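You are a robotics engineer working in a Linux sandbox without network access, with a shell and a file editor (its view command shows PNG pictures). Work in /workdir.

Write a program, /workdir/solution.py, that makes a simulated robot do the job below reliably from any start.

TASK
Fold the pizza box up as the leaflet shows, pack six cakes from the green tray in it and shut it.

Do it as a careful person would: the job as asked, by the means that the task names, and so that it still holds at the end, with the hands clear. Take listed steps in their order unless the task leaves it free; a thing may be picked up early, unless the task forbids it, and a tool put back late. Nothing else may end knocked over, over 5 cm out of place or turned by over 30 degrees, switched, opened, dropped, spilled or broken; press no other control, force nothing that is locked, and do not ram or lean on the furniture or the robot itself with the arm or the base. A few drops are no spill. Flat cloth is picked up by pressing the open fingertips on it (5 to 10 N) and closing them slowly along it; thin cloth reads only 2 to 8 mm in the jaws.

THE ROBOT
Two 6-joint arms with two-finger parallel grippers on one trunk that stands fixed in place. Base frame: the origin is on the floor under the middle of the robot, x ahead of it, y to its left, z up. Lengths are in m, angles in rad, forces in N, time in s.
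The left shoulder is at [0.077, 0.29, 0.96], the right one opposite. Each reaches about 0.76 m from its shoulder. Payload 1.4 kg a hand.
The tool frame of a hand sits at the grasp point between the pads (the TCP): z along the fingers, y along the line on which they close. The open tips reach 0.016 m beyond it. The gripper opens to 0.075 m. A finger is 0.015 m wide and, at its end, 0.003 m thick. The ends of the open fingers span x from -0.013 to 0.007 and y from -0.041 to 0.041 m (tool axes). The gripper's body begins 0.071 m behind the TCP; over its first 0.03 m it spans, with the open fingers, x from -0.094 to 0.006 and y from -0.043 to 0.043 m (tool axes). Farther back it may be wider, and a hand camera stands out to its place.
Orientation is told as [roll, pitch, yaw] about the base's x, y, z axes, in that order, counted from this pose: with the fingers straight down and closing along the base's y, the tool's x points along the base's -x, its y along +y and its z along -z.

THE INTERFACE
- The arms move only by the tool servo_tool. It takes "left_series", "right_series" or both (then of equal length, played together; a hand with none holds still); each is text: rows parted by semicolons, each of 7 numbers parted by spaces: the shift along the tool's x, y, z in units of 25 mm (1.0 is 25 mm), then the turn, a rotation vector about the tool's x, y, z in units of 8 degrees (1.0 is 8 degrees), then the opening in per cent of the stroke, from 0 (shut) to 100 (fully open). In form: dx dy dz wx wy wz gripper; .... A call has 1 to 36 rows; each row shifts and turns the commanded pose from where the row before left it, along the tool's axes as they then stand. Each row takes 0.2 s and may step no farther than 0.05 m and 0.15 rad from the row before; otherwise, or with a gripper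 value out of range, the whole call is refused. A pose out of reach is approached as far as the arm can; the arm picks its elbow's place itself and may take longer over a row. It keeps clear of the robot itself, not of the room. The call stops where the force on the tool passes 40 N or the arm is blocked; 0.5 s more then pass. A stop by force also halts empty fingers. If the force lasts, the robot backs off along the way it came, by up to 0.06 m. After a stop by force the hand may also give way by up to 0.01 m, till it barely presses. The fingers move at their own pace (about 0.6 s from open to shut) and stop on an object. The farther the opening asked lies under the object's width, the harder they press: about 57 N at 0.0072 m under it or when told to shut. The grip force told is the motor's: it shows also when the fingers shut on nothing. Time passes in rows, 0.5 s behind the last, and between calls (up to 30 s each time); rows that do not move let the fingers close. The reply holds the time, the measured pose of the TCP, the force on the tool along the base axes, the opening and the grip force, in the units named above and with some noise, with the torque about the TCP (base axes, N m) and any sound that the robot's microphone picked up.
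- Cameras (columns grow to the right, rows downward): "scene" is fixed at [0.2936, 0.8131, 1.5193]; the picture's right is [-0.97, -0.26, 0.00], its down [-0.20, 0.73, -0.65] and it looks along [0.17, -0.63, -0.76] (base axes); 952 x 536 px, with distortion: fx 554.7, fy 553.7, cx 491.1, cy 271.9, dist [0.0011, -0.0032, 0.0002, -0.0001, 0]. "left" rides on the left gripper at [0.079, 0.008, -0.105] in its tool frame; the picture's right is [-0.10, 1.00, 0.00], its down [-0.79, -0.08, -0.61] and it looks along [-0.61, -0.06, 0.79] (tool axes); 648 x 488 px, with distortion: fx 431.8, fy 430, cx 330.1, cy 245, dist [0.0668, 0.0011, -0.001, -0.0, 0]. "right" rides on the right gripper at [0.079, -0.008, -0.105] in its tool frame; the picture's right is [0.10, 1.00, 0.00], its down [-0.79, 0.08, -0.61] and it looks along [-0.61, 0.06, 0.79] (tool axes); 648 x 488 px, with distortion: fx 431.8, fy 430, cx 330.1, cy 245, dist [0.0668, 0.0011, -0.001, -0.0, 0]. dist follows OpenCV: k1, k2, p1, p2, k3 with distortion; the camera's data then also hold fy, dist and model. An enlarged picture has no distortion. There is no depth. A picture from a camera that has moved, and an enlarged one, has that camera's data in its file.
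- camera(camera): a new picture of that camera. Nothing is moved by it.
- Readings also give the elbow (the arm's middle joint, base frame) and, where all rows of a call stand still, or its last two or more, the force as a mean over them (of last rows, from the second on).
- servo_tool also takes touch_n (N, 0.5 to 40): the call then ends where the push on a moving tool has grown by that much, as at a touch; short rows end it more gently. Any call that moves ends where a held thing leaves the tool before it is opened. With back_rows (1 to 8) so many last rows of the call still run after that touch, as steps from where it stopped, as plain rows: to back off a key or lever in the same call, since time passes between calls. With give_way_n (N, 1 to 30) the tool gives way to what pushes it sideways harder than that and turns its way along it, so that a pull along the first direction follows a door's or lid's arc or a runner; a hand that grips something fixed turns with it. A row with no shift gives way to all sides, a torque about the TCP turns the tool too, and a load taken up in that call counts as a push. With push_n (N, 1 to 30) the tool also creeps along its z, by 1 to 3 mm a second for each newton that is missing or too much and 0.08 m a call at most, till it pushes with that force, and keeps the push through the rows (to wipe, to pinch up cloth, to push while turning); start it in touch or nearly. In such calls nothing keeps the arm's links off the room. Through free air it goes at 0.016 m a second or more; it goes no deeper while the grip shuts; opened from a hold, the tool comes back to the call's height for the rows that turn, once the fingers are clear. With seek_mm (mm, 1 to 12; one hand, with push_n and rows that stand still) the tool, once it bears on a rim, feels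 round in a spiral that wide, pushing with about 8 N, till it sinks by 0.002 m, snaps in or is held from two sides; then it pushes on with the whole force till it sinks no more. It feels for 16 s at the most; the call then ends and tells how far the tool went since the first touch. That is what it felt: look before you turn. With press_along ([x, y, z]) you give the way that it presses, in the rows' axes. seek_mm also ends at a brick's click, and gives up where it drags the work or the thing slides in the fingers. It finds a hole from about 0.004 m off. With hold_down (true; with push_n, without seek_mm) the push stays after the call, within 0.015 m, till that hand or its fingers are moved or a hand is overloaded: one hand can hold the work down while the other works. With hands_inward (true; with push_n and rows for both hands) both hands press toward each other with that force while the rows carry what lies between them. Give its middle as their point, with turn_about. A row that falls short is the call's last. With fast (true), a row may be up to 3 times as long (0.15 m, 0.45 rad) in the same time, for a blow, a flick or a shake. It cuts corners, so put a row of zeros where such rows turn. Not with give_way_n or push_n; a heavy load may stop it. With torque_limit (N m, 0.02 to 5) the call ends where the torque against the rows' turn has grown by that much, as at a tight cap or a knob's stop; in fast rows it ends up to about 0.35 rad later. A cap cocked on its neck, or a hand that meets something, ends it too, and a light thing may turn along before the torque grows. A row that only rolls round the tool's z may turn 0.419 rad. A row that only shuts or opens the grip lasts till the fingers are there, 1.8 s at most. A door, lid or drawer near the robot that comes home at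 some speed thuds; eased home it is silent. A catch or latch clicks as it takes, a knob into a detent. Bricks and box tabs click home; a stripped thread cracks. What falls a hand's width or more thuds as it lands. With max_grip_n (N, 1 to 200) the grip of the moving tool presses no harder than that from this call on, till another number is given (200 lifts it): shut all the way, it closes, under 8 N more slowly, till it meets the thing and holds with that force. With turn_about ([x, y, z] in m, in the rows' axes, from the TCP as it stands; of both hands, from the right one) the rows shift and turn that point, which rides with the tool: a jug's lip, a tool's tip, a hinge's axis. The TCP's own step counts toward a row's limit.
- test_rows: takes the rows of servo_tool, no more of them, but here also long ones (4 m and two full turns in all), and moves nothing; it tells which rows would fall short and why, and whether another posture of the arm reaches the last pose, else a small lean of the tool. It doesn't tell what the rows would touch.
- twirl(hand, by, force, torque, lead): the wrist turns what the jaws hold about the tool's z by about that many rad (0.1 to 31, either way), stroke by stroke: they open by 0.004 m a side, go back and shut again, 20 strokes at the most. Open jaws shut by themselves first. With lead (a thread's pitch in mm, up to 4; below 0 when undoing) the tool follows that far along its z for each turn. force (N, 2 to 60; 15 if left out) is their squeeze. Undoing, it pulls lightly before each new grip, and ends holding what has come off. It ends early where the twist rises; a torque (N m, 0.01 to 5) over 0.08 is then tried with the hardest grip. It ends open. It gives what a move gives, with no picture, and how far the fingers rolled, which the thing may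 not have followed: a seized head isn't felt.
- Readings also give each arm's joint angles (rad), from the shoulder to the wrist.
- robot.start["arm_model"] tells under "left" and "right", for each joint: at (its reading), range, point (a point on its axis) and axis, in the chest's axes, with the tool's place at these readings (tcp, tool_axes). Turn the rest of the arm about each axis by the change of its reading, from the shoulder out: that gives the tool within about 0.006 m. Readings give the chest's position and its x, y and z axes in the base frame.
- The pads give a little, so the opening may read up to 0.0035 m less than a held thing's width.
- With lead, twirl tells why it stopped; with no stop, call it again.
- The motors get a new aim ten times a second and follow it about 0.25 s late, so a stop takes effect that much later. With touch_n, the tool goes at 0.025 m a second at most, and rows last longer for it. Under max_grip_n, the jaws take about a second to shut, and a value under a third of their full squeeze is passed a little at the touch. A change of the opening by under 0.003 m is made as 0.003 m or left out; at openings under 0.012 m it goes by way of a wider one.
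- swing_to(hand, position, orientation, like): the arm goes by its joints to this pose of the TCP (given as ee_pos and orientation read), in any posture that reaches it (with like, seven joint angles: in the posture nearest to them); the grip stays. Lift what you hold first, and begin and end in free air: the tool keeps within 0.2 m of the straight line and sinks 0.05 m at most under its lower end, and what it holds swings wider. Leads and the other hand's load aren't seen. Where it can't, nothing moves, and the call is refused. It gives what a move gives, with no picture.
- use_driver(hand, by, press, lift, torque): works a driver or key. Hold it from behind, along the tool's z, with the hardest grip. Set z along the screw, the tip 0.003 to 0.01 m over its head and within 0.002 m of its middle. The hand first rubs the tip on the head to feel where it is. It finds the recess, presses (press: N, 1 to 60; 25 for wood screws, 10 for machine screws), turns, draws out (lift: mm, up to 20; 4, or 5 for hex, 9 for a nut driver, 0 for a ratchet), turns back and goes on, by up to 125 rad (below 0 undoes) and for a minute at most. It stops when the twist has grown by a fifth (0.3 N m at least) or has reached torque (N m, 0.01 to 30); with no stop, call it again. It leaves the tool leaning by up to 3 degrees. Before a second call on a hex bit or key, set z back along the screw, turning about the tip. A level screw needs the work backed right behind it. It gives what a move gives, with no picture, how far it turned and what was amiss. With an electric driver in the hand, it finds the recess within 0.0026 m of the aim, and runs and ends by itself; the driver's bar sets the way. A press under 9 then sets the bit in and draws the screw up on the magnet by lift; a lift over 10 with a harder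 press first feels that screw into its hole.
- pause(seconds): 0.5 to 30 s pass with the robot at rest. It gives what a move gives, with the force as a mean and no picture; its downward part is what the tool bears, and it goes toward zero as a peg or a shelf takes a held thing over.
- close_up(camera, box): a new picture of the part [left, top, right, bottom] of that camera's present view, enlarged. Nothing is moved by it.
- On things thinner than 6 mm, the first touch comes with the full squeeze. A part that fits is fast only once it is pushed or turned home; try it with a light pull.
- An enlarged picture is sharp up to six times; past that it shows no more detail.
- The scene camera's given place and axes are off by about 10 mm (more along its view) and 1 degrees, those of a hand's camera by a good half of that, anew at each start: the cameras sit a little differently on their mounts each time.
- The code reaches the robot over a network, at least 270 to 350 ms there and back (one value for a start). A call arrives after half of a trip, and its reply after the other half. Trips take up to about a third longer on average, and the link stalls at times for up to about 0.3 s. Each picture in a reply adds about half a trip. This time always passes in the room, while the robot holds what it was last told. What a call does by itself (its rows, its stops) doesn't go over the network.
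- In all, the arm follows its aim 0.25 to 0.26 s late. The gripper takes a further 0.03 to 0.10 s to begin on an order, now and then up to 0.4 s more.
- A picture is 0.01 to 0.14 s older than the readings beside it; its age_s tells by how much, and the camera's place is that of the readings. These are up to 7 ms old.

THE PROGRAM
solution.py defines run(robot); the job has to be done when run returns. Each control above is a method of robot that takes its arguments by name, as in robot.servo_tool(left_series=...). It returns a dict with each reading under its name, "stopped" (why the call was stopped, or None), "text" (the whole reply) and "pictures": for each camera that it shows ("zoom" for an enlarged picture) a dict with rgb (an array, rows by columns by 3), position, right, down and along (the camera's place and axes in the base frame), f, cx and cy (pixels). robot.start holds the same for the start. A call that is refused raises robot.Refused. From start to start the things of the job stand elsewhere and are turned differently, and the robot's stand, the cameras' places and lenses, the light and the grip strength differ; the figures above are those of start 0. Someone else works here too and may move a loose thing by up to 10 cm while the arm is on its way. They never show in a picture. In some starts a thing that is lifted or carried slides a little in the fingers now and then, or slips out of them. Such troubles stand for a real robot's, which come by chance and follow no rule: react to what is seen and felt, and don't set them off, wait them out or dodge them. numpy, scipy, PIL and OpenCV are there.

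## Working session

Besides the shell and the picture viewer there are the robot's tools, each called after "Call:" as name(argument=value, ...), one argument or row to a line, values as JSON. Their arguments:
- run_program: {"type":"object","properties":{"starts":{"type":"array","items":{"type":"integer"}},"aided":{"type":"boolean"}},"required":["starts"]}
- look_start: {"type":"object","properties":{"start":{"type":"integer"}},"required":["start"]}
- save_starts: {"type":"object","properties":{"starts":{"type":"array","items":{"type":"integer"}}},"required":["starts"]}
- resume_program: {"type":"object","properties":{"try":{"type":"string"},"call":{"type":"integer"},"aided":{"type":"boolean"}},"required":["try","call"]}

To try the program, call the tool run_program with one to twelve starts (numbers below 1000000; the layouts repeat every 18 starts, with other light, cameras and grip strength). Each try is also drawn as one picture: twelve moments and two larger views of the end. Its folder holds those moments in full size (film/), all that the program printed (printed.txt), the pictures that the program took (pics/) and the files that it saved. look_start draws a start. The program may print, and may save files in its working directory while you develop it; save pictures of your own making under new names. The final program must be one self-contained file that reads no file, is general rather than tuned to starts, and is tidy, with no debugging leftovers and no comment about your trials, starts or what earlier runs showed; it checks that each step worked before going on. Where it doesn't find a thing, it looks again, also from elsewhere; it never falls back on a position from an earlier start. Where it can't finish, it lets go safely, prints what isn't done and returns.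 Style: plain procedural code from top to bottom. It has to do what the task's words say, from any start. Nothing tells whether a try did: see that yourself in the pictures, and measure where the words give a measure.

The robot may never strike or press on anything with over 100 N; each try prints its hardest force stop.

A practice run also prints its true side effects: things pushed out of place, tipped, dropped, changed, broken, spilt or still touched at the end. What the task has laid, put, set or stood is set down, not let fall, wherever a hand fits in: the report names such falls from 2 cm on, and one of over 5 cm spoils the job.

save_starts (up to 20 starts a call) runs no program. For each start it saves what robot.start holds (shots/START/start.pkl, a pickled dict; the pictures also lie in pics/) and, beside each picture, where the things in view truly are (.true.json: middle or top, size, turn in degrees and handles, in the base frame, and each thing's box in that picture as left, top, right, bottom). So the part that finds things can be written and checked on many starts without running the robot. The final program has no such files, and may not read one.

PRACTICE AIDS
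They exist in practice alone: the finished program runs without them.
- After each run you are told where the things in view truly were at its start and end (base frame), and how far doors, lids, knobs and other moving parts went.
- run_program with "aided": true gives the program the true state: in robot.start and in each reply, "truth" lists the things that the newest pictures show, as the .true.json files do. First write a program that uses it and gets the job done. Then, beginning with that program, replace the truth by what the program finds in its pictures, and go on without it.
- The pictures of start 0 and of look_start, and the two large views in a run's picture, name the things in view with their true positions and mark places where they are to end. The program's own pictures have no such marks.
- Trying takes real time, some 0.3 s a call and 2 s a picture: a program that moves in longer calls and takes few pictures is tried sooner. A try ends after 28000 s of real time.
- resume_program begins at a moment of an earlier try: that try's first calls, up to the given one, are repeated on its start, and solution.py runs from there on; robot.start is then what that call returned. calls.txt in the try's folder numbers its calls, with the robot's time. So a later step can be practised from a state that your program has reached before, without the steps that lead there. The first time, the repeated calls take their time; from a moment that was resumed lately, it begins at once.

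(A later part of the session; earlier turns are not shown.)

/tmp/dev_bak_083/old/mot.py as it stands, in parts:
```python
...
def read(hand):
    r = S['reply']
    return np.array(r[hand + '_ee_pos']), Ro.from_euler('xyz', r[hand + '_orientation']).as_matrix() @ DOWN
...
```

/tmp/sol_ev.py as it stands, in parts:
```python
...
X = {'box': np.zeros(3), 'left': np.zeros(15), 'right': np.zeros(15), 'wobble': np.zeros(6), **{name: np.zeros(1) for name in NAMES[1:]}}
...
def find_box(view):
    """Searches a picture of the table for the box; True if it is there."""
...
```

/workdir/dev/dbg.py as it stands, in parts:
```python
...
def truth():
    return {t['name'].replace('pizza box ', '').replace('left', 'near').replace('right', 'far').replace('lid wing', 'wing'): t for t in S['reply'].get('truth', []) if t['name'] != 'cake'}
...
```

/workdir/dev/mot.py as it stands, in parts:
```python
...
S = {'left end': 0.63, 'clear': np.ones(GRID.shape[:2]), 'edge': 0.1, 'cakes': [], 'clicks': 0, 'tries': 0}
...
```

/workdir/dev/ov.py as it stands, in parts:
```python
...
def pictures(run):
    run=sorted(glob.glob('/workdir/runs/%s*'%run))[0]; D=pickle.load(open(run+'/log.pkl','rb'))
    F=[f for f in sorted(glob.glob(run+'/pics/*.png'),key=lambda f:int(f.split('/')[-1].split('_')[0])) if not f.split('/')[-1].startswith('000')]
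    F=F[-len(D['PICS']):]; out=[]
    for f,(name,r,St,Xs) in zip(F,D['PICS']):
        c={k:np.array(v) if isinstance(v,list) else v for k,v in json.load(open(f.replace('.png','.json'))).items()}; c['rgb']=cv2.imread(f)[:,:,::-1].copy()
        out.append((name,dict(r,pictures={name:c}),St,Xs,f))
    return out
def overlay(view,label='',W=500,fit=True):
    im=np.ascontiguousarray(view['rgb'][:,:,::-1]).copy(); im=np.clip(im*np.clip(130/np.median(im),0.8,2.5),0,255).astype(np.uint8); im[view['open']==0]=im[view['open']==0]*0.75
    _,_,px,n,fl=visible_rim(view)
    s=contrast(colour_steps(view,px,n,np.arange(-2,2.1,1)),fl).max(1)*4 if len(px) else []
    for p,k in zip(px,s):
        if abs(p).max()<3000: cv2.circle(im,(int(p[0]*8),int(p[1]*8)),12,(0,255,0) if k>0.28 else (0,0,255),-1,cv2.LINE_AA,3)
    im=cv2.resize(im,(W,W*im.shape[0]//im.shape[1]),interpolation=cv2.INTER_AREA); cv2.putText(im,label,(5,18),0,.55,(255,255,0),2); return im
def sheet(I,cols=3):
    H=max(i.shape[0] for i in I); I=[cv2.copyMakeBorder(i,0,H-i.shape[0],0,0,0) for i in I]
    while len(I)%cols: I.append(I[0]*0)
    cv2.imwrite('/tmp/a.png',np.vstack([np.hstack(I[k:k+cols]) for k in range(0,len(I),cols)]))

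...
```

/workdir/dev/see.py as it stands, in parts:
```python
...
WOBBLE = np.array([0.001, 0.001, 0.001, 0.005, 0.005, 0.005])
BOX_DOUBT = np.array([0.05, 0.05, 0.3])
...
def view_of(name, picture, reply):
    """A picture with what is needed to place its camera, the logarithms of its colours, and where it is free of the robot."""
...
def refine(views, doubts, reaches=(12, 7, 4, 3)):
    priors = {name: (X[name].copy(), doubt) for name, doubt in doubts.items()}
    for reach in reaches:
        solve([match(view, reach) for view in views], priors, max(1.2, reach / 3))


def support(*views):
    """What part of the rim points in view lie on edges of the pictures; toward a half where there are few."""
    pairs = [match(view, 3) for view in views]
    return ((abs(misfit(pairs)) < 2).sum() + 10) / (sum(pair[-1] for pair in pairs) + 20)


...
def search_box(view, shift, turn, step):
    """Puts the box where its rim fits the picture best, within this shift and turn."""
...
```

```bash
cd /workdir; cat > /tmp/m.py <<'E'
import sys
from PIL import Image
fs=sys.argv[1:]
ims=[Image.open(f).convert('RGB') for f in fs]
W=max(i.width for i in ims); H=max(i.height for i in ims)
n=2
o=Image.new('RGB',(W*n,H*((len(ims)+n-1)//n)))
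for k,i in enumerate(ims): o.paste(i,((k%n)*W,(k//n)*H))
o.save('/tmp/a.png')
E
cd runs/083_start69/pics; python3 /tmp/m.py 000_scene.png 000_left.png 007_scene.png 004_left.png 011_left.png 018_left.png
```

```text
(no output)
```

View /tmp/a.png

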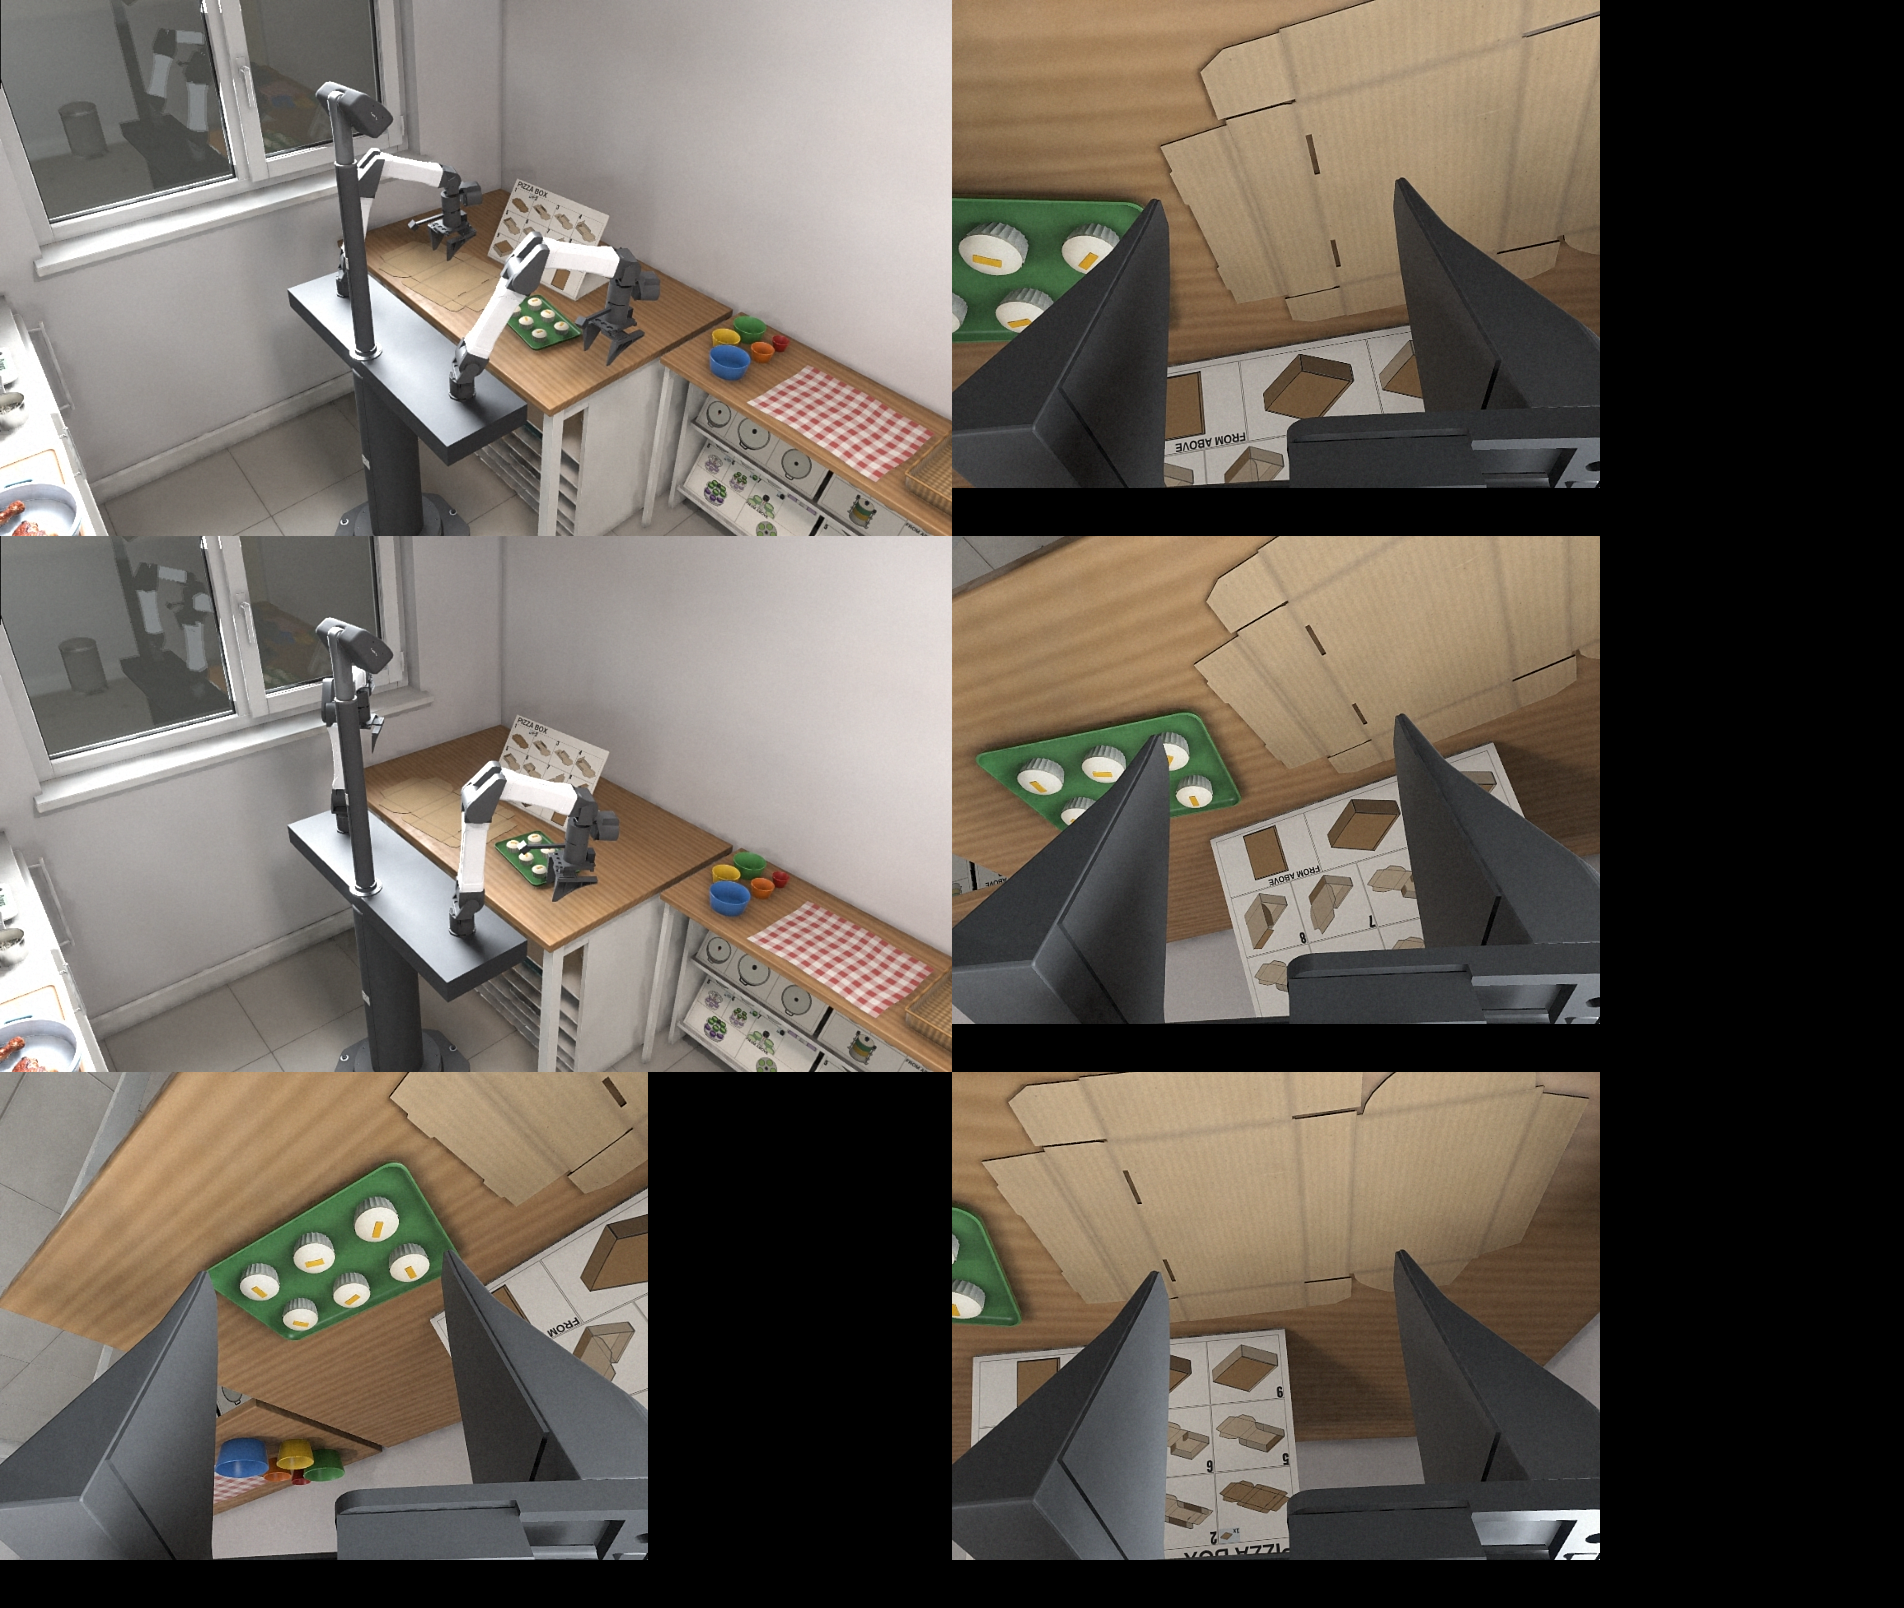

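```bash
cd /workdir; sed -n 620,870p dev/two.py
```

```text
        pinch = pinching(u, lean)
        busy = np.vstack([taken(hand, p) for p in (pinch, raised(hand, pinch, 0.075))])
        room = min(leeway(hand, pinch), off_card(spheres(hand, pinch)[4:], but=DOUBLE_WALL))
        worth = reach_merit(hand, pinch) + room_merit(room, 0.01, 0.022) - 0.3 * abs(u) - 0.3 * abs(u - place) - 0.001 * abs(lean - sideways)
        options += [(worth + merit + room_merit(apart(balls, busy), 0.028, 0.045), aim, pinch, (u, lean)) for merit, aim, balls in holds]
    merit, stance, pinch, how = best(options)
    plan_info(hand, how, stance, [pinch], merit)  #D
    go(hand, pinching(place, sideways), pinch, step=0.01, wait=1)
    show('open', [hand])  #D
    lift(holder, 0.08)
    travel(holder, raised(holder, stance, 0.08))
    settle(holder, raised(holder, stance, 0.07))
    press(holder, stance)
    show('pressed', HANDS)  #D
    if measured(holder)[0][2] < TABLE + 0.03:
        raise Trouble('the front wall is not up')
    S['robot'].pause(seconds=12)
    shut = pinching(*how, 0.009)
    for _ in range(4):
        go(holder, pose(*stance[:3], -UP * 7))
        go(hand, shut, pose(*shut[:2], 0, -UP * 6), step=0.003, wait=5)
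        show('shut clicks %d' % S['clicks'], HANDS)  #D
        go(holder, stance)
        go(hand, S['aim', hand], wait=4, max_grip_n=12)
        show('eased clicks %d' % S['clicks'], HANDS)  #D
        go(hand, pose(*shut[:2], 0.024, -UP * 2), wait=4, max_grip_n=200)
        show('slipped clicks %d' % S['clicks'])  #D
        if MOCK: S['clicks'] = 2  #D
        if S['clicks'] >= 2:
            S['robot'].pause(seconds=25)
            peep('set', holder)  #D
            break
    let_go()


def holding_lid(plane, wall, lid, gap=0.0, depth=0.065, pull=0.0, push=0.0):
    """Holds the lid by its faces from above, pulls along it and pushes across it; the plane is that of the lid's crease in the flat blank."""
    w, a, radius = np.radians(wall), np.radians(wall + lid), 0.1963 - depth
    return finger(plane, 0.051 * (np.cos(w) - 1) + radius * np.cos(a), HALF_CARD + 0.051 * np.sin(w) + radius * np.sin(a),
                  push * np.sin(a) - pull * np.cos(a), -push * np.cos(a) - pull * np.sin(a), gap, 90 - wall - lid, 0)


def lid_pull(plane):
    """The lid's crease is the weaker one, so the back wall is raised by a pull along the lid."""
    return [holding_lid(plane, wall, 100 - 0.85 * wall, 0, 0.065, np.interp(wall, [10, 30, 70], [2, 4, 4.5]), np.interp(wall, [10, 70], [0.5, 2])) for wall in range(10, 71, 4)]


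def raise_lid():
    width, resistance = 0.1963, 1.0
    hand, plane, _ = catch_edge('lid', width, 1, 7, 62, [(u, v) for u in (-0.07, -0.045, -0.02) for v in (0.005, 0.02)], lid_pull, {'back wall': 65, 'lid': 45})
    go(hand, eased(hand, finger(plane, 0.13, 0.19)), finger(plane, 0.21, 0.13), finger(plane, 0.21, 0.03))
    info('freed', hand, plane)  #D
    go(hand, *(sweep_pose(plane, width, a, resistance) for a in np.linspace(12, 112, 24)), step=0.015, wait=1)
    peek('right'); info('swept', hand, plane)  #D
    go(hand, holding_lid(plane, 8, 90, 0.03), step=0.012)
    path = lid_pull(plane)
    go(hand, holding_lid(plane, 8, 90), wait=4)
    peek('right'); info('grasped %.1f' % (S['reply'][hand + '_grip_width'] * 1000), hand, plane, 0)  #D
    go(hand, *path, wait=1)
    S['robot'].pause(seconds=10)
    peep('lid', 'right')  #D
    believe('back wall', 30)
    believe('lid', 53)
    go(hand, holding_lid(plane, 50, 42), holding_lid(plane, 27, 54), step=0.012)
    go(hand, holding_lid(plane, 27, 54, 0.05), wait=2)
    go(hand, eased(hand, holding_lid(plane, 27, 54, 0.05, -0.025)))
    lift(other(hand))


def holding_cake(hand, bottom, turn, lean, gap=CAKE_GAP, rise=0.0):
    """The pose at a cake that stands on this point; the fingers lean away from the shoulder, turned about the upright by `turn`."""
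    way = rot(UP, turn) @ outward(hand, bottom)
    R = rot(cross(way, UP), lean) @ facing(-way)
    return pose(bottom + UP * (0.017 + rise) + R @ [0.003, 0, 0.008], R, gap)


def cake_grips(hand, bottom, others):
    """For each lean of the hand, the best turn at a cake's place, with its merit."""
    frames, found = panel_frames(), {}
    cakes = np.array([(*cake[:2], cake[2] + 0.01, 0.023) for cake in others] + [(0, 0, 9, 0)])
    for lean, turn in itertools.product(range(0, 37, 6), range(-90, 91, 15)):
        poses = [holding_cake(hand, bottom, turn, lean, 0.056, rise) for rise in (0, 0.08)]
        reach = margin(hand, *poses)
        if reach > 0.04:
            balls = spheres(hand, poses[0])
            room = min(off_card(balls[2:], frames), 0.008) + 0.5 * min(apart(balls, cakes), 0.006) + min(*(leeway(hand, p) for p in (poses[0], hovering(hand, poses[1], 0.03))), 0.02)
            found[lean] = max(found.get(lean, (-9,)), (0.2 * min(reach, 0.15) + 8 * room - 0.0004 * lean - 0.00005 * abs(turn), turn))
    return found


def free_slots():
    slots = [on_box(u, v, 0.003) for v in (0.034, -0.025) for u in (0.056, 0, -0.056)]
    return [slot for slot in slots if nearest_cake(slot, 0.013) is None]


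def pack_cake():
    """Carries the cake that suits best to the next free place in the box. One that lies astray in the box comes first."""
    def others(cake):
        return [rest for rest in S['cakes'] if rest is not cake]

    slots, options = free_slots(), []
    placed_well = [nearest_cake(on_box(u, v), 0.013) for u in (0.056, 0, -0.056) for v in (0.034, -0.025)]
    loose = [cake for cake in S['cakes'] if all(cake is not good for good in placed_well)]
    for cake in [cake for cake in loose if np.linalg.norm(cake - on_box(0, 0)) < 0.11] or loose:
        slot = next((slot for slot in slots if all(np.linalg.norm(rest - slot) > 0.047 for rest in others(cake))), slots[0])
        for hand in HANDS:
            here, there = cake_grips(hand, cake, others(cake)), cake_grips(hand, slot, others(cake))
            options += [(here[lean][0] + there[lean][0] + 0.08 * (hand == 'right') + 0.05 * cake[1], hand, cake, slot, lean, here[lean][1], there[lean][1])
                        for lean in here if lean in there]
    merit, hand, cake, slot, lean, first, second = best(options)
    note('cake', round(merit, 3), hand, np.round(cake[:2] * 1000), lean, first, second)  #D
    take_cake(hand, cake, first, lean)
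    set_cake(hand, slot, second, lean)


def take_cake(hand, cake, turn, lean):
    """Looks at the cake from above and again from just over it, and takes it up. The fingers shut only a little under its width, to leave no dent."""
    travel(hand, hovering(hand, holding_cake(hand, cake, turn, lean, 0.066, 0.03), 0.07), wait=1)
    note_cakes(snap(hand))
    if (cake := nearest_cake(cake, 0.02)) is None:
        raise Trouble('the cake is not where it was')
    settle(hand, holding_cake(hand, cake, turn, lean, 0.066, 0.035))
    found = cakes_in(snap(hand))
    if MOCK: found = [cake]  #D
    note('  close', [np.round((seen - cake)[:2] * 1000) for seen in found if np.linalg.norm(seen - cake) < 0.04])  #D
    if S['tries'] < 2 and not any(np.linalg.norm(seen - cake) < 0.01 for seen in found):
        raise Trouble('the cake has been moved')
    go(hand, holding_cake(hand, cake, turn, lean, 0.066), step=0.012, wait=1)
    go(hand, holding_cake(hand, cake, turn, lean), wait=7, max_grip_n=4)
    show('cake N%.1f' % S['reply'][hand + '_grip_force'], [hand])  #D
    if MOCK: S['reply'][hand + '_grip_force'] = 4; S['mock cakes'] = [c for c in S['cakes'] if c is not cake] + free_slots()[:1]  #D
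    if S['reply'][hand + '_grip_force'] < 0.8:
        raise Trouble('no cake is in the fingers')
    S['cakes'] = [rest for rest in S['cakes'] if rest is not cake]
    go(hand, holding_cake(hand, cake, turn, lean, rise=0.075), carrying=True)


def set_cake(hand, slot, turn, lean):
    over, down, free = (holding_cake(hand, slot, turn, lean, *knot) for knot in ((CAKE_GAP, 0.075), (CAKE_GAP, 0), (0.054, 0.04)))
    make_room(hand, over)
    go(hand, over, carrying=True)
    settle(hand, holding_cake(hand, slot, turn, lean, rise=0.034), step=0.015, carrying=True)
    go(hand, down, pose(*down[:3], -UP), step=0.008, wait=1, carrying=True)
    show('set N%.1f' % S['reply'][hand + '_grip_force'], [hand])  #D
    go(hand, pose(*down[:2], 0.054), wait=2)
    go(hand, free, hovering(hand, free, 0.07), step=0.02, wait=1, max_grip_n=200)
    note_cakes(snap(hand))


def straddle(plane, s, z, lean, push=0.0, gap=OPEN):
    """The open hand lies behind the lid with its lower fingertip at this place. As it stands up, it rolls, to keep its wrist in reach."""
    tip, R, *rest = finger(plane, s, z, push, 0.1 * push, gap, lean)
    lower, T = plane[0] + plane[1] * s + UP * z, rot(R[:, 2], np.interp(lean, [32, 60], [35, 0]))
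    return lower + T @ (tip - lower), T @ R, *rest


def tucking(plane, rise, flap, push=0.0, down=0.0, radius=0.027):
    """One fingertip lies near the end of the lid, which rises by this angle; the other one holds the flap at its angle to the lid."""
    lid, flap = np.exp(1j * np.radians([rise, rise - flap]))
    upper, lower = lid * (0.13 + 0.0015j), lid * 0.1533 + flap * (radius + 0.0015j)
    return finger(plane, lower.real - 0.163, lower.imag + 0.0525, push, down, abs(lower - upper), -np.angle(lower - upper, True))


def shutting_planes():
    """The planes across the back wall and the front wall in which the left and the right hand work best."""
    backs, fronts = [], []
    for place, sign, sideways in itertools.product((-0.03, 0, 0.03), (-1, 1), range(-30, 31, 6)):
        back, front = (on_box(place, 0.0815), *section('back wall', place, sign, sideways)[1:]), section('front wall', place, sign, sideways)
        poses = [straddle(back, *knot) for knot in ((0.15, 0.02, 68), (0.04, 0.035, 73), (0.002, 0.044, 70, 8), (0.002, 0.044, 46, 9))]
        backs.append((min(margin('left', *poses), 0.2) - 0.002 * abs(sideways) - abs(place), back))
        poses = [tucking(front, *knot) for knot in ((42, 70, 0, 0, 0.06), (25, 35), (11, 115, 2), (0, 20))] + [finger(front, 0.002, 0.03, 7, 0, 0, 38)]
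        fronts.append((min(margin('right', *poses), 0.2) - 0.003 * abs(sideways) - 3 * abs(place), front))
    return best(backs)[1], best(fronts)[1]


def push_up(back, front):
    """The left hand pushes the lid up with its upper finger till the lower one reaches the back wall, and that wall upright.
    Where the lid's crease has carried the finger up, it comes again, lower. It then leans the lid down, so that the wings slip in
    before the back ears. The right hand backs the box meanwhile."""
    def backing(s, z, push=0.0):
        return finger(front, s, z, push, 0.2 * push, 0, 38)

    def advance(*knots):
        for ends in zip(knots, knots[1:]):
            steps = along_knots(ends, 8)
            play({'left': [straddle(back, *step) for step in steps], 'right': [backing(0.002, 0.03, max(step[3] - 1, 0)) for step in steps]})
            if not MOCK: peek('right'); info('up %s' % np.round(fingertip('left', back) * 1000), 'right', front)  #D
            if fingertip('right', front)[0] > 0.022:
                raise Trouble('the box slides away')
        return fingertip('left', back)[1] < 0.051

    wall, lid = np.radians([angle_of('back wall'), angle_of('back wall') + angle_of('lid')])
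    start = max(0.145, 0.051 * np.cos(wall) + 0.1533 * np.cos(lid) + 0.02)
    travel('right', backing(0.03, 0.1))
    settle('right', backing(0.012, 0.03))
    travel('left', straddle(back, start + 0.015, 0.05, 60, 0, 0.06))
    settle('left', straddle(back, start, 0.018, 68, 0, 0.06))
    go('right', backing(0.002, 0.03), step=0.006)
    steep = 0.017, 0.042, 75, 4.5, OPEN
    if not advance((start, 0.018, 68, 0, 0.06), (0.11, 0.018, 68, 0.5, 0.06), (0.072, 0.028, 70, 2, OPEN), (0.04, 0.036, 73, 3, OPEN), steep):
        advance(steep, (0.055, 0.04, 70, 0, OPEN), (0.06, 0.022, 70, 0, OPEN), (0.035, 0.025, 73, 2, OPEN), steep := (0.017, 0.036, 75, 4.5, OPEN))
    if not advance(steep, (0.002, 0.044, 70, 8, OPEN), (0.002, 0.044, 46, 8, OPEN)):
        raise Trouble('the finger has slid up off the back wall')
    S['robot'].pause(seconds=10)
    play({'left': through('left', [straddle(back, 0.002, 0.044, 45, 0.5)]), 'right': through('right', [backing(0.002, 0.03)])})
    go('right', backing(0.05, 0.04), backing(0.07, 0.13), step=0.015)


def tuck_flap(back, front):
    """The right hand takes the lid down with one finger, pinches the flap in with the other and carries it down behind the front wall,
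    while the left one backs the box. Then it presses the lid home."""
    def move(*knots):
        steps = along_knots(knots, 7 * len(knots) - 6) + [knots[-1]] * 3
        play({'right': [tucking(front, *step) for step in steps], 'left': [straddle(back, 0.002, 0.044, 45, 0.5 + 0.8 * step[2]) for step in steps]})
        if not MOCK: peek('right'); info('tuck %s d%s g%.0f/%.0f N%.1f %s' % (knots[-1][:2], np.round(np.array([front[1], UP]) @ (measured('right')[0] - S['aim', 'right'][0]) * 1000), S['reply']['right_grip_width'] * 1000, S['aim', 'right'][2] * 1000, S['reply']['right_grip_force'], np.round(fingertip('left', back) * 1000)), 'right', front)  #D

    front = front[0] - front[1] * np.clip(fingertip('left', back)[0] - 0.002, -0.01, 0.01), *front[1:]
    flat = 42 if S['tries'] == 0 else 24
    over, onto, bent, down = (42, 70, 0, 0, 0.06), (25, flat, 0, 0.3, 0.029), (24, 118, 2.5, 1, 0.027), (11, 114, 2, 2, 0.027)
    go('right', hovering('right', tucking(front, *over), 0.03))
    settle('right', tucking(front, *over))
    move(over, (27, 52, 0, 0.3, 0.056), (25, flat - 5, 0, 0.3, 0.048), onto)
    move(onto, (25, 65, 1, 0.5, 0.027), (25, 85, 3, 1, 0.027))
    move((25, 85, 3, 1, 0.027), bent)
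    if MOCK: S['reply']['right_grip_force'] = 1  #D
    if front[1] @ (measured('right')[0] - S['aim', 'right'][0]) < -0.002 and S['reply']['right_grip_force'] < 0.3:
        raise Trouble('the lid flap is not in the fingers')
    move(bent, down)
    if fingertip('right', front)[1] > 0.057:
        raise Trouble('the lid flap has landed on the front wall')
    move(down, (12, 92, 0, 1, 0.019), (12, 30, 0, 1, 0.03))
    S['trim', 'right'] = np.zeros(3)
    go('left', straddle(back, 0.012, 0.044, 50), straddle(back, 0.09, 0.06, 55))
    home = finger(front, -0.036, 0.054, 0, 2, 0.07, 10, -1)
    go('right', finger(front, -0.036, 0.074, 0, 1.5, 0.07, 10, -1), home, step=0.006, wait=1)
    for _ in range(3):
        peep('home', 'right')  #D
        if (high := fingertip('right', front, -1)[1] - 0.054) < 0.003:
            break
        S['trim', 'right'] = S['trim', 'right'] - UP * min(high, 0.008)
        go('right', home, wait=2)
    S['robot'].pause(seconds=10)
    go('right', pose(*home[:3]), raised('right', home, 0.13), step=0.015)


def shut_lid():
    planes = shutting_planes()
    push_up(*planes)
    tuck_flap(*planes)
    for name in 'back wall', 'lid', 'lid flap':
        believe(name, 90)
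```

```bash
cd /workdir; cat dev/rl.py; cat dev/ov.py; cat dev/mot.py; cat /tmp/grip.py /tmp/calls.py; grep -i -E "broken|side effect|dent" -r runs/083_start57/printed.txt runs/083_start67/printed.txt; ls runs/083_start57
```

```text
"""exec after solution.py: load(run) -> LOG, PICS; at(run, text) restores the state of that stage"""
import pickle,numpy as np
def load(run):
    D=pickle.load(open(f'/workdir/runs/{run}/log.pkl','rb')); S['clear']=D['clear'].astype(np.float32); return D['LOG'],D['PICS']
def restore(entry):
    St,Xs=copy.deepcopy(entry[-2:]); S.update(St); X.update(Xs)
"""offline helpers: pictures of a run with the logged state"""
import sys,pickle,glob,json
exec(open('/workdir/solution.py').read())
def pictures(run):
    run=sorted(glob.glob('/workdir/runs/%s*'%run))[0]; D=pickle.load(open(run+'/log.pkl','rb'))
    F=[f for f in sorted(glob.glob(run+'/pics/*.png'),key=lambda f:int(f.split('/')[-1].split('_')[0])) if not f.split('/')[-1].startswith('000')]
    F=F[-len(D['PICS']):]; out=[]
    for f,(name,r,St,Xs) in zip(F,D['PICS']):
        c={k:np.array(v) if isinstance(v,list) else v for k,v in json.load(open(f.replace('.png','.json'))).items()}; c['rgb']=cv2.imread(f)[:,:,::-1].copy()
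        out.append((name,dict(r,pictures={name:c}),St,Xs,f))
    return out
def overlay(view,label='',W=500,fit=True):
    im=np.ascontiguousarray(view['rgb'][:,:,::-1]).copy(); im=np.clip(im*np.clip(130/np.median(im),0.8,2.5),0,255).astype(np.uint8); im[view['open']==0]=im[view['open']==0]*0.75
    _,_,px,n,fl=visible_rim(view)
    s=contrast(colour_steps(view,px,n,np.arange(-2,2.1,1)),fl).max(1)*4 if len(px) else []
    for p,k in zip(px,s):
        if abs(p).max()<3000: cv2.circle(im,(int(p[0]*8),int(p[1]*8)),12,(0,255,0) if k>0.28 else (0,0,255),-1,cv2.LINE_AA,3)
    im=cv2.resize(im,(W,W*im.shape[0]//im.shape[1]),interpolation=cv2.INTER_AREA); cv2.putText(im,label,(5,18),0,.55,(255,255,0),2); return im
def sheet(I,cols=3):
    H=max(i.shape[0] for i in I); I=[cv2.copyMakeBorder(i,0,H-i.shape[0],0,0,0) for i in I]
    while len(I)%cols: I.append(I[0]*0)
    cv2.imwrite('/tmp/a.png',np.vstack([np.hstack(I[k:k+cols]) for k in range(0,len(I),cols)]))

def true_state(P):
    """per picture: true box pose and hinge angles (last known)"""
    A={}; b=None; out=[]
    for name,r,St,Xs,f in P:
        S['reply']=r; T=truth(); fresh={n:float(t['now']) for n,t in T.items() if n in X and 'now' in t}; A.update(fresh)
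        if 'pizza box' in T: b=np.array([*T['pizza box']['centre'][:2],(np.radians(T['pizza box']['yaw'])+1.57)%np.pi-1.57])
        out.append((b,dict(A),fresh))
    return out


# The robot's last reply, what each hand was last told, and what is known of the work place.
S = {'left end': 0.63, 'clear': np.ones(GRID.shape[:2]), 'edge': 0.1, 'cakes': [], 'clicks': 0, 'tries': 0}
FRICTION = np.array([0.0035, 0.015, 0.011, 0.012, 0.009, 0.008])
FLEX = np.array([0.0005, 0.0005, 0.00025])


class Trouble(Exception):
    pass


def pose(tip, R, grip=0.0, push=(0, 0, 0), twist=(0, 0, 0)):
    """What a hand is to do: fingertip place, axes, opening (m), and the force and torque it is to exert."""
    return np.array(tip, float), R, grip, np.array([*push, *twist], float)


def measured(hand):
    return true_pose(hand, *read_pose(S['reply'], hand))


def resync(hand, grip):
    S['aim', hand] = pose(*measured(hand), grip)
    S['sent', hand] = read_pose(S['reply'], hand)
    S['slack', hand], S['trim', hand], S['unsure', hand] = np.zeros(6), np.zeros(3), 1.0


def take_stock(hand, reply):
    """Rows are steps from the commanded pose, which a stop changes; an arm at rest in free air shows where that pose now is."""
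    sent, read = (joints(hand, *p)[0] for p in (S['sent', hand], read_pose(reply, hand)))
    S['sent', hand] = chain(hand, sent + S['unsure', hand] * (read + S['slack', hand] - sent))[:2]
    S['unsure', hand] = max(0.2, S['unsure', hand] / 2)


def begin(robot):
    S['robot'], S['reply'] = robot, robot.start
    for hand in HANDS:
        resync(hand, min(0.075, robot.start[hand + '_grip_width']))


def readings(hand, aim):
    """The joint readings at which the hand truly is at this pose, and their margin to a limit."""
    q, margin = joints(hand, aim[0] - X[hand][6:9], aim[1])
    q = q - joint_errors(hand, q)
    return q, min(margin + 0.1, joints(hand, *chain(hand, q)[:2])[1])


def strained(hand, aim, slack=0.0):
    """The pose to ask of the soft arm so that it comes to `aim` and pushes as wanted there."""
    q = readings(hand, (aim[0] + FLEX * aim[3][:3], aim[1]))[0]
    tip, _, points, axes = chain(hand, q)
    torque = np.cross(axes, tip - points) @ aim[3][:3] + axes @ aim[3][3:]
    return pose(*chain(hand, q + torque / STIFFNESS + slack)[:2], aim[2])


def command(hand, aim):
    moved = readings(hand, aim)[0] - readings(hand, S['aim', hand])[0]
    S['slack', hand] = np.clip(S['slack', hand] + 3 * moved, -FRICTION, FRICTION)
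    return strained(hand, (aim[0] + S['trim', hand], *aim[1:]), S['slack', hand])[:2]


def between(a, b, step, turn):
    w = Rotation.from_matrix(a[1].T @ b[1]).as_rotvec()
    n = int(np.ceil(max(1e-6, np.linalg.norm(b[0] - a[0]) / step, np.linalg.norm(w) / turn, np.linalg.norm(b[3][:3] - a[3][:3]) / 3)))
    return [(a[0] + (b[0] - a[0]) * k, a[1] @ Rotation.from_rotvec(w * k).as_matrix(), a[2] + (b[2] - a[2]) * k, a[3] + (b[3] - a[3]) * k)
            for k in np.arange(1, n + 1) / n]


def through(hand, poses, step=0.03, turn=0.1):
    poses = [S['aim', hand], *poses]
    return [p for a, b in zip(poses, poses[1:]) for p in between(a, b, step, turn)]


def row(hand, aim):
    (a, A), (b, B) = S['sent', hand], command(hand, aim)
    shift = A.T @ (b - B @ TIP - a + A @ TIP)
    turn = Rotation.from_matrix(A.T @ B).as_rotvec()
    part = min(1.0, 0.049 / max(np.linalg.norm(shift), 1e-9), 0.148 / max(np.linalg.norm(turn), 1e-9))
    B = A @ Rotation.from_rotvec(turn * part).as_matrix()
    S['sent', hand], S['aim', hand] = (a - A @ TIP + A @ shift * part + B @ TIP, B), aim
    return ' '.join('%.5f' % x for x in [*shift * part / 0.025, *np.degrees(turn * part) / 8, np.clip(aim[2] / 0.00075, 0, 100)])


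def play(paths, carrying=False, again=True, **options):
    """Runs the hands along their lists of poses, while a hand that has none keeps up its push.
    A hand that presses down so hard that it takes itself for blocked eases off, and the move goes on."""
    paths = {hand: paths.get(hand, [S['aim', hand]]) for hand in HANDS if hand in paths or S['aim', hand][3].any()}
    n = max(len(path) for path in paths.values())
    paths = {hand: path + path[-1:] * (n - len(path)) for hand, path in paths.items()}
    check(paths)  #D
    series = {hand + '_series': ';'.join(row(hand, aim) for aim in path[:36]) for hand, path in paths.items()}
    reply = S['reply'] = S['robot'].servo_tool(**series, **options)
    S['clicks'] += reply['text'].count('click')
    log()  #D
    astray = [hand for hand in HANDS if reply['stopped'] or hand + ' hand out of reach' in reply['text']]
    for hand in astray:
        resync(hand, S['aim', hand][2])
    stop = re.search(r'row (\d+) \((\w+) hand.*(left the tool|was blocked)', reply['stopped'] or '')
    if stop and stop[3] == 'was blocked' and again and paths[stop[2]][-1][3][2] < -5:
        paths[stop[2]] = [(*aim[:3], 0.75 * aim[3]) for aim in paths[stop[2]]]
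    elif reply['stopped'] and (carrying or not stop or stop[3] == 'was blocked'):
        raise Trouble(reply['stopped'])
    done = int(stop[1]) - 1 if stop else min(n - bool(astray and again), 36)
    if done < n:
        if astray:
            play({hand: through(hand, [path[done]]) + [path[done]] for hand, path in paths.items()}, carrying, False, **options)
        play({hand: path[done:] for hand, path in paths.items()}, carrying, not astray, **options)


def go(hand, *poses, step=0.03, turn=0.1, wait=0, **options):
    play({hand: through(hand, poses, step, turn) + [poses[-1]] * wait}, **options)


def settle(hand, *poses, **options):
    """Goes through these poses in free air and from then on makes up for what the soft arm lies off the last."""
    go(hand, *poses, wait=2, **options)
    S['trim', hand] = np.clip(S['trim', hand] + poses[-1][0] - measured(hand)[0], -0.015, 0.015)


FINGER_BALLS = [(-0.003, 0.003, -0.006, 0.006), (-0.012, 0.007, -0.03, 0.011), (-0.012, 0.012, -0.062, 0.016), (-0.04, 0.01, -0.062, 0.014),
                (-0.072, 0.01, -0.075, 0.013), (-0.01, 0.025, -0.095, 0.018), (-0.075, 0.025, -0.095, 0.018)]
HAND_BALLS = [(x, y, -0.105, 0.021) for x in (-0.014, -0.074) for y in (-0.024, 0.024)] + [
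    (-0.044, 0, -0.135, 0.032), (-0.044, 0, -0.17, 0.034), (0.087, 0, -0.13, 0.024), (0.04, 0, -0.135, 0.01)]


def spheres(hand, aim):
    """Balls (x, y, z, radius) that cover the arm at this pose, from the fingertips to the shoulder."""
    tip, R, gap = aim[:3]
    _, _, points, axes = chain(hand, joints(hand, tip, R)[0])
    balls = np.array([(x, side * (y + gap / 2), z, r) for x, y, z, r in FINGER_BALLS for side in (-1, 1)] + HAND_BALLS)
    balls[:, :3] = tip + balls[:, :3] @ R.T
    arm = [points[4] + axes[4] * 0.05 * np.sign(axes[4] @ (points[1] - points[0] + UP * 0.02))]
    arm += [points[k] + (points[k - 1] - points[k]) * (i + 1) / n for k, n in ((4, 2), (3, 6), (2, 6)) for i in range(n)]
    return np.vstack([balls, np.c_[arm, [0.048] + [0.036] * 14]])


def claimed(hand, aim):
    """The balls where the robot takes the arm to be when it is sent to this pose."""
    return spheres(hand, strained(hand, aim))


def apart(a, b):
    return (cdist(a[:, :3], b[:, :3]) - a[:, 3:] - b[:, 3]).min()


def off_card(balls, frames=None, but=()):
    turns, shifts = frames or panel_frames()
    local = np.einsum('kji,nkj->nki', turns, balls[:, None, :3] - shifts)
    return (np.linalg.norm(local - np.clip(local, *BOUNDS), axis=2) - balls[:, 3:])[:, [name not in but for name in NAMES]].min()


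def off_room(balls):
    """The room that the balls leave to the trunk and the arms' mounts on it, which the robot keeps even its fingers well off,
    to the left end of the work place and to the leaflet, which leans back."""
    x, y, z, radius = np.minimum(balls[:-8], [9, 9, 9, 0.036]).T
    trunk = np.linalg.norm(np.maximum([x - 0.164, abs(y) - 0.43, z - 0.86], 0), axis=0)
    mounts = np.linalg.norm([x - 0.06, abs(y) - 0.3, np.maximum(z - 0.96, 0)], axis=0) - 0.064
    leaflet = sample(S['clear'], (balls[None, :-8, :2] - GRID[0, 0, :2]) / CELL)[0] + 0.25 * (z - TABLE)
    return min((np.minimum(trunk, mounts) - np.maximum(radius, 0.02 * (radius > 0))).min(), (np.minimum(leaflet, S['left end'] - y) - radius).min())


def taken(hand, aim):
    """The balls of an arm at this pose, together with those of the pose that it is sent to for it."""
    return np.vstack([claimed(hand, aim), spheres(hand, aim)])


def leeway(hand, aim):
    return min(off_room(spheres(hand, aim)), off_room(claimed(hand, aim)))
import glob,sys
exec(open('/workdir/solution.py').read()); exec(open('/workdir/dev/rl.py').read())
for run in sys.argv[1:]:
    L,P=load(run); on=False; s=''
    for r,a,b in L:
        if 'stage' in r:
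            if s: print(run,s)
            s=''; on=r['stage'].startswith('pack'); continue
        if on and 'sent' in r:
            h='right'
            if r['aims'][1][2]<0.01 or r['right_grip_force']>0.3: s+=' | %d t%.1f g%.1f N%.1f Fz%.0f'%(-r['call'],r['time'],r[h+'_grip_width']*1000,r[h+'_grip_force'],r[h+'_wrist_force'][2])
import glob,sys
exec(open('/workdir/solution.py').read()); exec(open('/workdir/dev/rl.py').read())
run,t0,t1=sys.argv[1],float(sys.argv[2]),float(sys.argv[3])
L,P=load(run)
for r,a,b in L:
    if 'sent' in r and t0<=r['time']<=t1:
        X.update(r['X']); s='%d t%.1f'%(-r['call'],r['time'])
        for i,h in enumerate(HANDS):
            m=read_pose(r,h); aim=r['aims'][i]
            if len(sys.argv)>4 and h not in sys.argv[4]: continue
            s+=' | sent%s read%s d%s F%s g%.0f'%(joints(h,*r['sent'][i])[0].round(2),np.delete(np.round(r[h+'_joint angles'],2),2),np.round((true_pose(h,*m)[0]-aim[0])*1000),np.round(r[h+'_wrist_force']),r[h+'_grip_width']*1000)
        print(s, (r['stopped'] or '')[11:60])
calls.txt
dbg.txt
film
film.png
log.pkl
pics
printed.txt
solution.py
```

```bash
cd /workdir; cat > /tmp/fb.py <<'E'
import sys,json,glob
exec(open('/workdir/dev/ov.py').read()); exec(open('/workdir/dev/rl.py').read())
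run='083_start69'
P=pictures(run)
print([(p[0],p[4][-14:]) for p in P])
I=[]
for name,r,St,Xs,f in P:
    S.update(St); X.update(Xs); S['reply']=r
    T=truth()
    v=view_of(name,r['pictures'][name],r)
    ok=find_box(v)
    X['box']=np.array([0.44,0.18,0.0]); search_box(v,0.24,0.9,0.008); b0=X['box'].copy()
    refine([v], {'box': BOX_DOUBT, 'wobble': WOBBLE * 8}, (7, 4, 3))
    print(name,ok,np.round(b0*[1000,1000,57.3]),np.round(X['box']*[1000,1000,57.3]),round(support(v),2),np.round(X['wobble']*1000), T.get('pizza box',{}).get('centre'),T.get('pizza box',{}).get('yaw'))
    I.append(overlay(v,name,640)); X['wobble']=np.zeros(6)
sheet(I,3)
E
python3 /tmp/fb.py; python3 /tmp/grip.py 083_start57 083_start67
```

```text
[('left', 's/004_left.png'), ('scene', '/007_scene.png'), ('left', 's/011_left.png'), ('scene', '/014_scene.png'), ('left', 's/018_left.png'), ('scene', '/021_scene.png')]
left False [472. 140.  11.] [480. 143.  11.] 0.39 [ -0.  -3.   3. -15.  11.  13.] [0.48, 0.308, 0.741] 8.0
scene False [392. 268.   2.] [383. 269.   1.] 0.77 [ 0.  0.  0. -4. -3. 26.] [0.48, 0.308, 0.741] 8.0
left False [448. -60.   0.] [449. -48.  -1.] 0.44 [-0.  3. -2. 16. 18. 23.] [0.48, 0.308, 0.741] 8.0
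scene False [392. 268.   2.] [379. 260.   2.] 0.76 [ 0. -0.  0. -6. -4. 23.] [0.48, 0.308, 0.741] 8.0
left False [448. 292.   9.] [443. 290.   9.] 0.54 [ 0.  4. -4. 22.  0.  0.] [0.48, 0.308, 0.741] 8.0
scene False [392. 268.   2.] [382. 267.   1.] 0.76 [ 0.  0.  0. -4. -3. 25.] [0.48, 0.308, 0.741] 8.0
083_start57  | 482 t1505.6 g38.9 N3.6 Fz1 | 483 t1507.1 g38.9 N3.3 Fz-2 | 484 t1511.0 g38.9 N3.3 Fz-1 | 485 t1513.7 g38.9 N3.3 Fz-1 | 486 t1515.6 g38.9 N3.3 Fz1 | 487 t1517.8 g38.9 N2.9 Fz2
083_start57  | 496 t1536.2 g37.8 N0.8 Fz1 | 497 t1537.5 g37.4 N1.6 Fz-1 | 498 t1538.5 g37.4 N1.2 Fz-0 | 499 t1540.0 g37.4 N1.1 Fz-2 | 500 t1542.7 g37.4 N1.0 Fz-1 | 501 t1544.5 g37.4 N0.7 Fz0 | 502 t1546.8 g37.4 N1.3 Fz2
083_start57  | 511 t1564.8 g37.8 N4.7 Fz1 | 512 t1566.3 g37.8 N4.7 Fz-1 | 513 t1569.6 g37.8 N5.0 Fz-0 | 514 t1571.5 g37.8 N5.4 Fz0 | 515 t1573.8 g37.8 N5.2 Fz3
083_start57  | 524 t1592.4 g37.4 N5.8 Fz1 | 525 t1593.7 g37.4 N5.7 Fz1 | 526 t1594.7 g37.4 N4.9 Fz0 | 527 t1596.2 g37.4 N5.3 Fz-2 | 528 t1599.1 g37.4 N5.4 Fz-2 | 529 t1601.0 g37.4 N5.7 Fz1 | 530 t1603.3 g37.4 N5.5 Fz1
083_start57  | 539 t1621.3 g38.7 N3.2 Fz1 | 540 t1622.8 g38.7 N3.5 Fz-2 | 541 t1626.1 g38.7 N3.8 Fz0 | 542 t1627.9 g38.7 N3.7 Fz1 | 543 t1630.2 g38.7 N3.5 Fz2
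083_start57  | 552 t1646.8 g39.2 N3.6 Fz2 | 553 t1648.2 g39.2 N3.2 Fz-2 | 554 t1651.5 g39.2 N3.1 Fz-1 | 555 t1653.4 g39.2 N2.8 Fz0 | 556 t1655.8 g39.2 N3.8 Fz2
083_start67  | 492 t1493.9 g37.5 N4.3 Fz1 | 493 t1495.1 g37.5 N5.2 Fz-0 | 494 t1496.1 g37.5 N4.6 Fz-0 | 495 t1497.5 g37.5 N5.5 Fz-3 | 496 t1501.3 g37.5 N5.4 Fz-2 | 497 t1504.6 g37.5 N5.1 Fz-1 | 498 t1506.4 g37.5 N5.6 Fz0 | 499 t1508.6 g37.5 N5.8 Fz1
083_start67  | 509 t1528.5 g37.5 N1.7 Fz1 | 510 t1529.5 g37.5 N1.4 Fz1 | 511 t1531.0 g37.5 N1.3 Fz-1 | 512 t1534.2 g37.5 N1.5 Fz-1 | 513 t1536.0 g37.5 N0.9 Fz1 | 514 t1538.2 g37.5 N1.3 Fz2
083_start67  | 523 t1556.5 g37.8 N5.2 Fz2 | 524 t1557.9 g37.8 N5.2 Fz-1 | 525 t1561.7 g37.8 N5.2 Fz0 | 526 t1563.5 g37.8 N4.8 Fz0 | 527 t1565.7 g37.8 N5.0 Fz1
083_start67  | 536 t1585.1 g39.0 N3.4 Fz1 | 537 t1586.5 g39.0 N3.2 Fz-1 | 538 t1590.2 g39.0 N3.1 Fz-1 | 539 t1592.0 g39.0 N3.5 Fz0 | 540 t1594.2 g39.0 N2.9 Fz2
083_start67  | 556 t1624.4 g37.2 N0.5 Fz0 | 557 t1625.6 g37.5 N1.2 Fz1 | 558 t1626.6 g37.5 N1.4 Fz0 | 559 t1628.0 g37.5 N1.3 Fz-3 | 560 t1632.8 g37.5 N0.8 Fz-1 | 561 t1634.6 g37.5 N1.1 Fz0 | 562 t1636.8 g37.5 N1.7 Fz1
083_start67  | 581 t1678.5 g40.2 N2.6 Fz0 | 582 t1679.9 g40.2 N2.2 Fz-2 | 583 t1683.3 g40.2 N2.6 Fz-0 | 584 t1685.1 g40.2 N3.0 Fz-0 | 585 t1687.3 g40.2 N2.9 Fz2
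```

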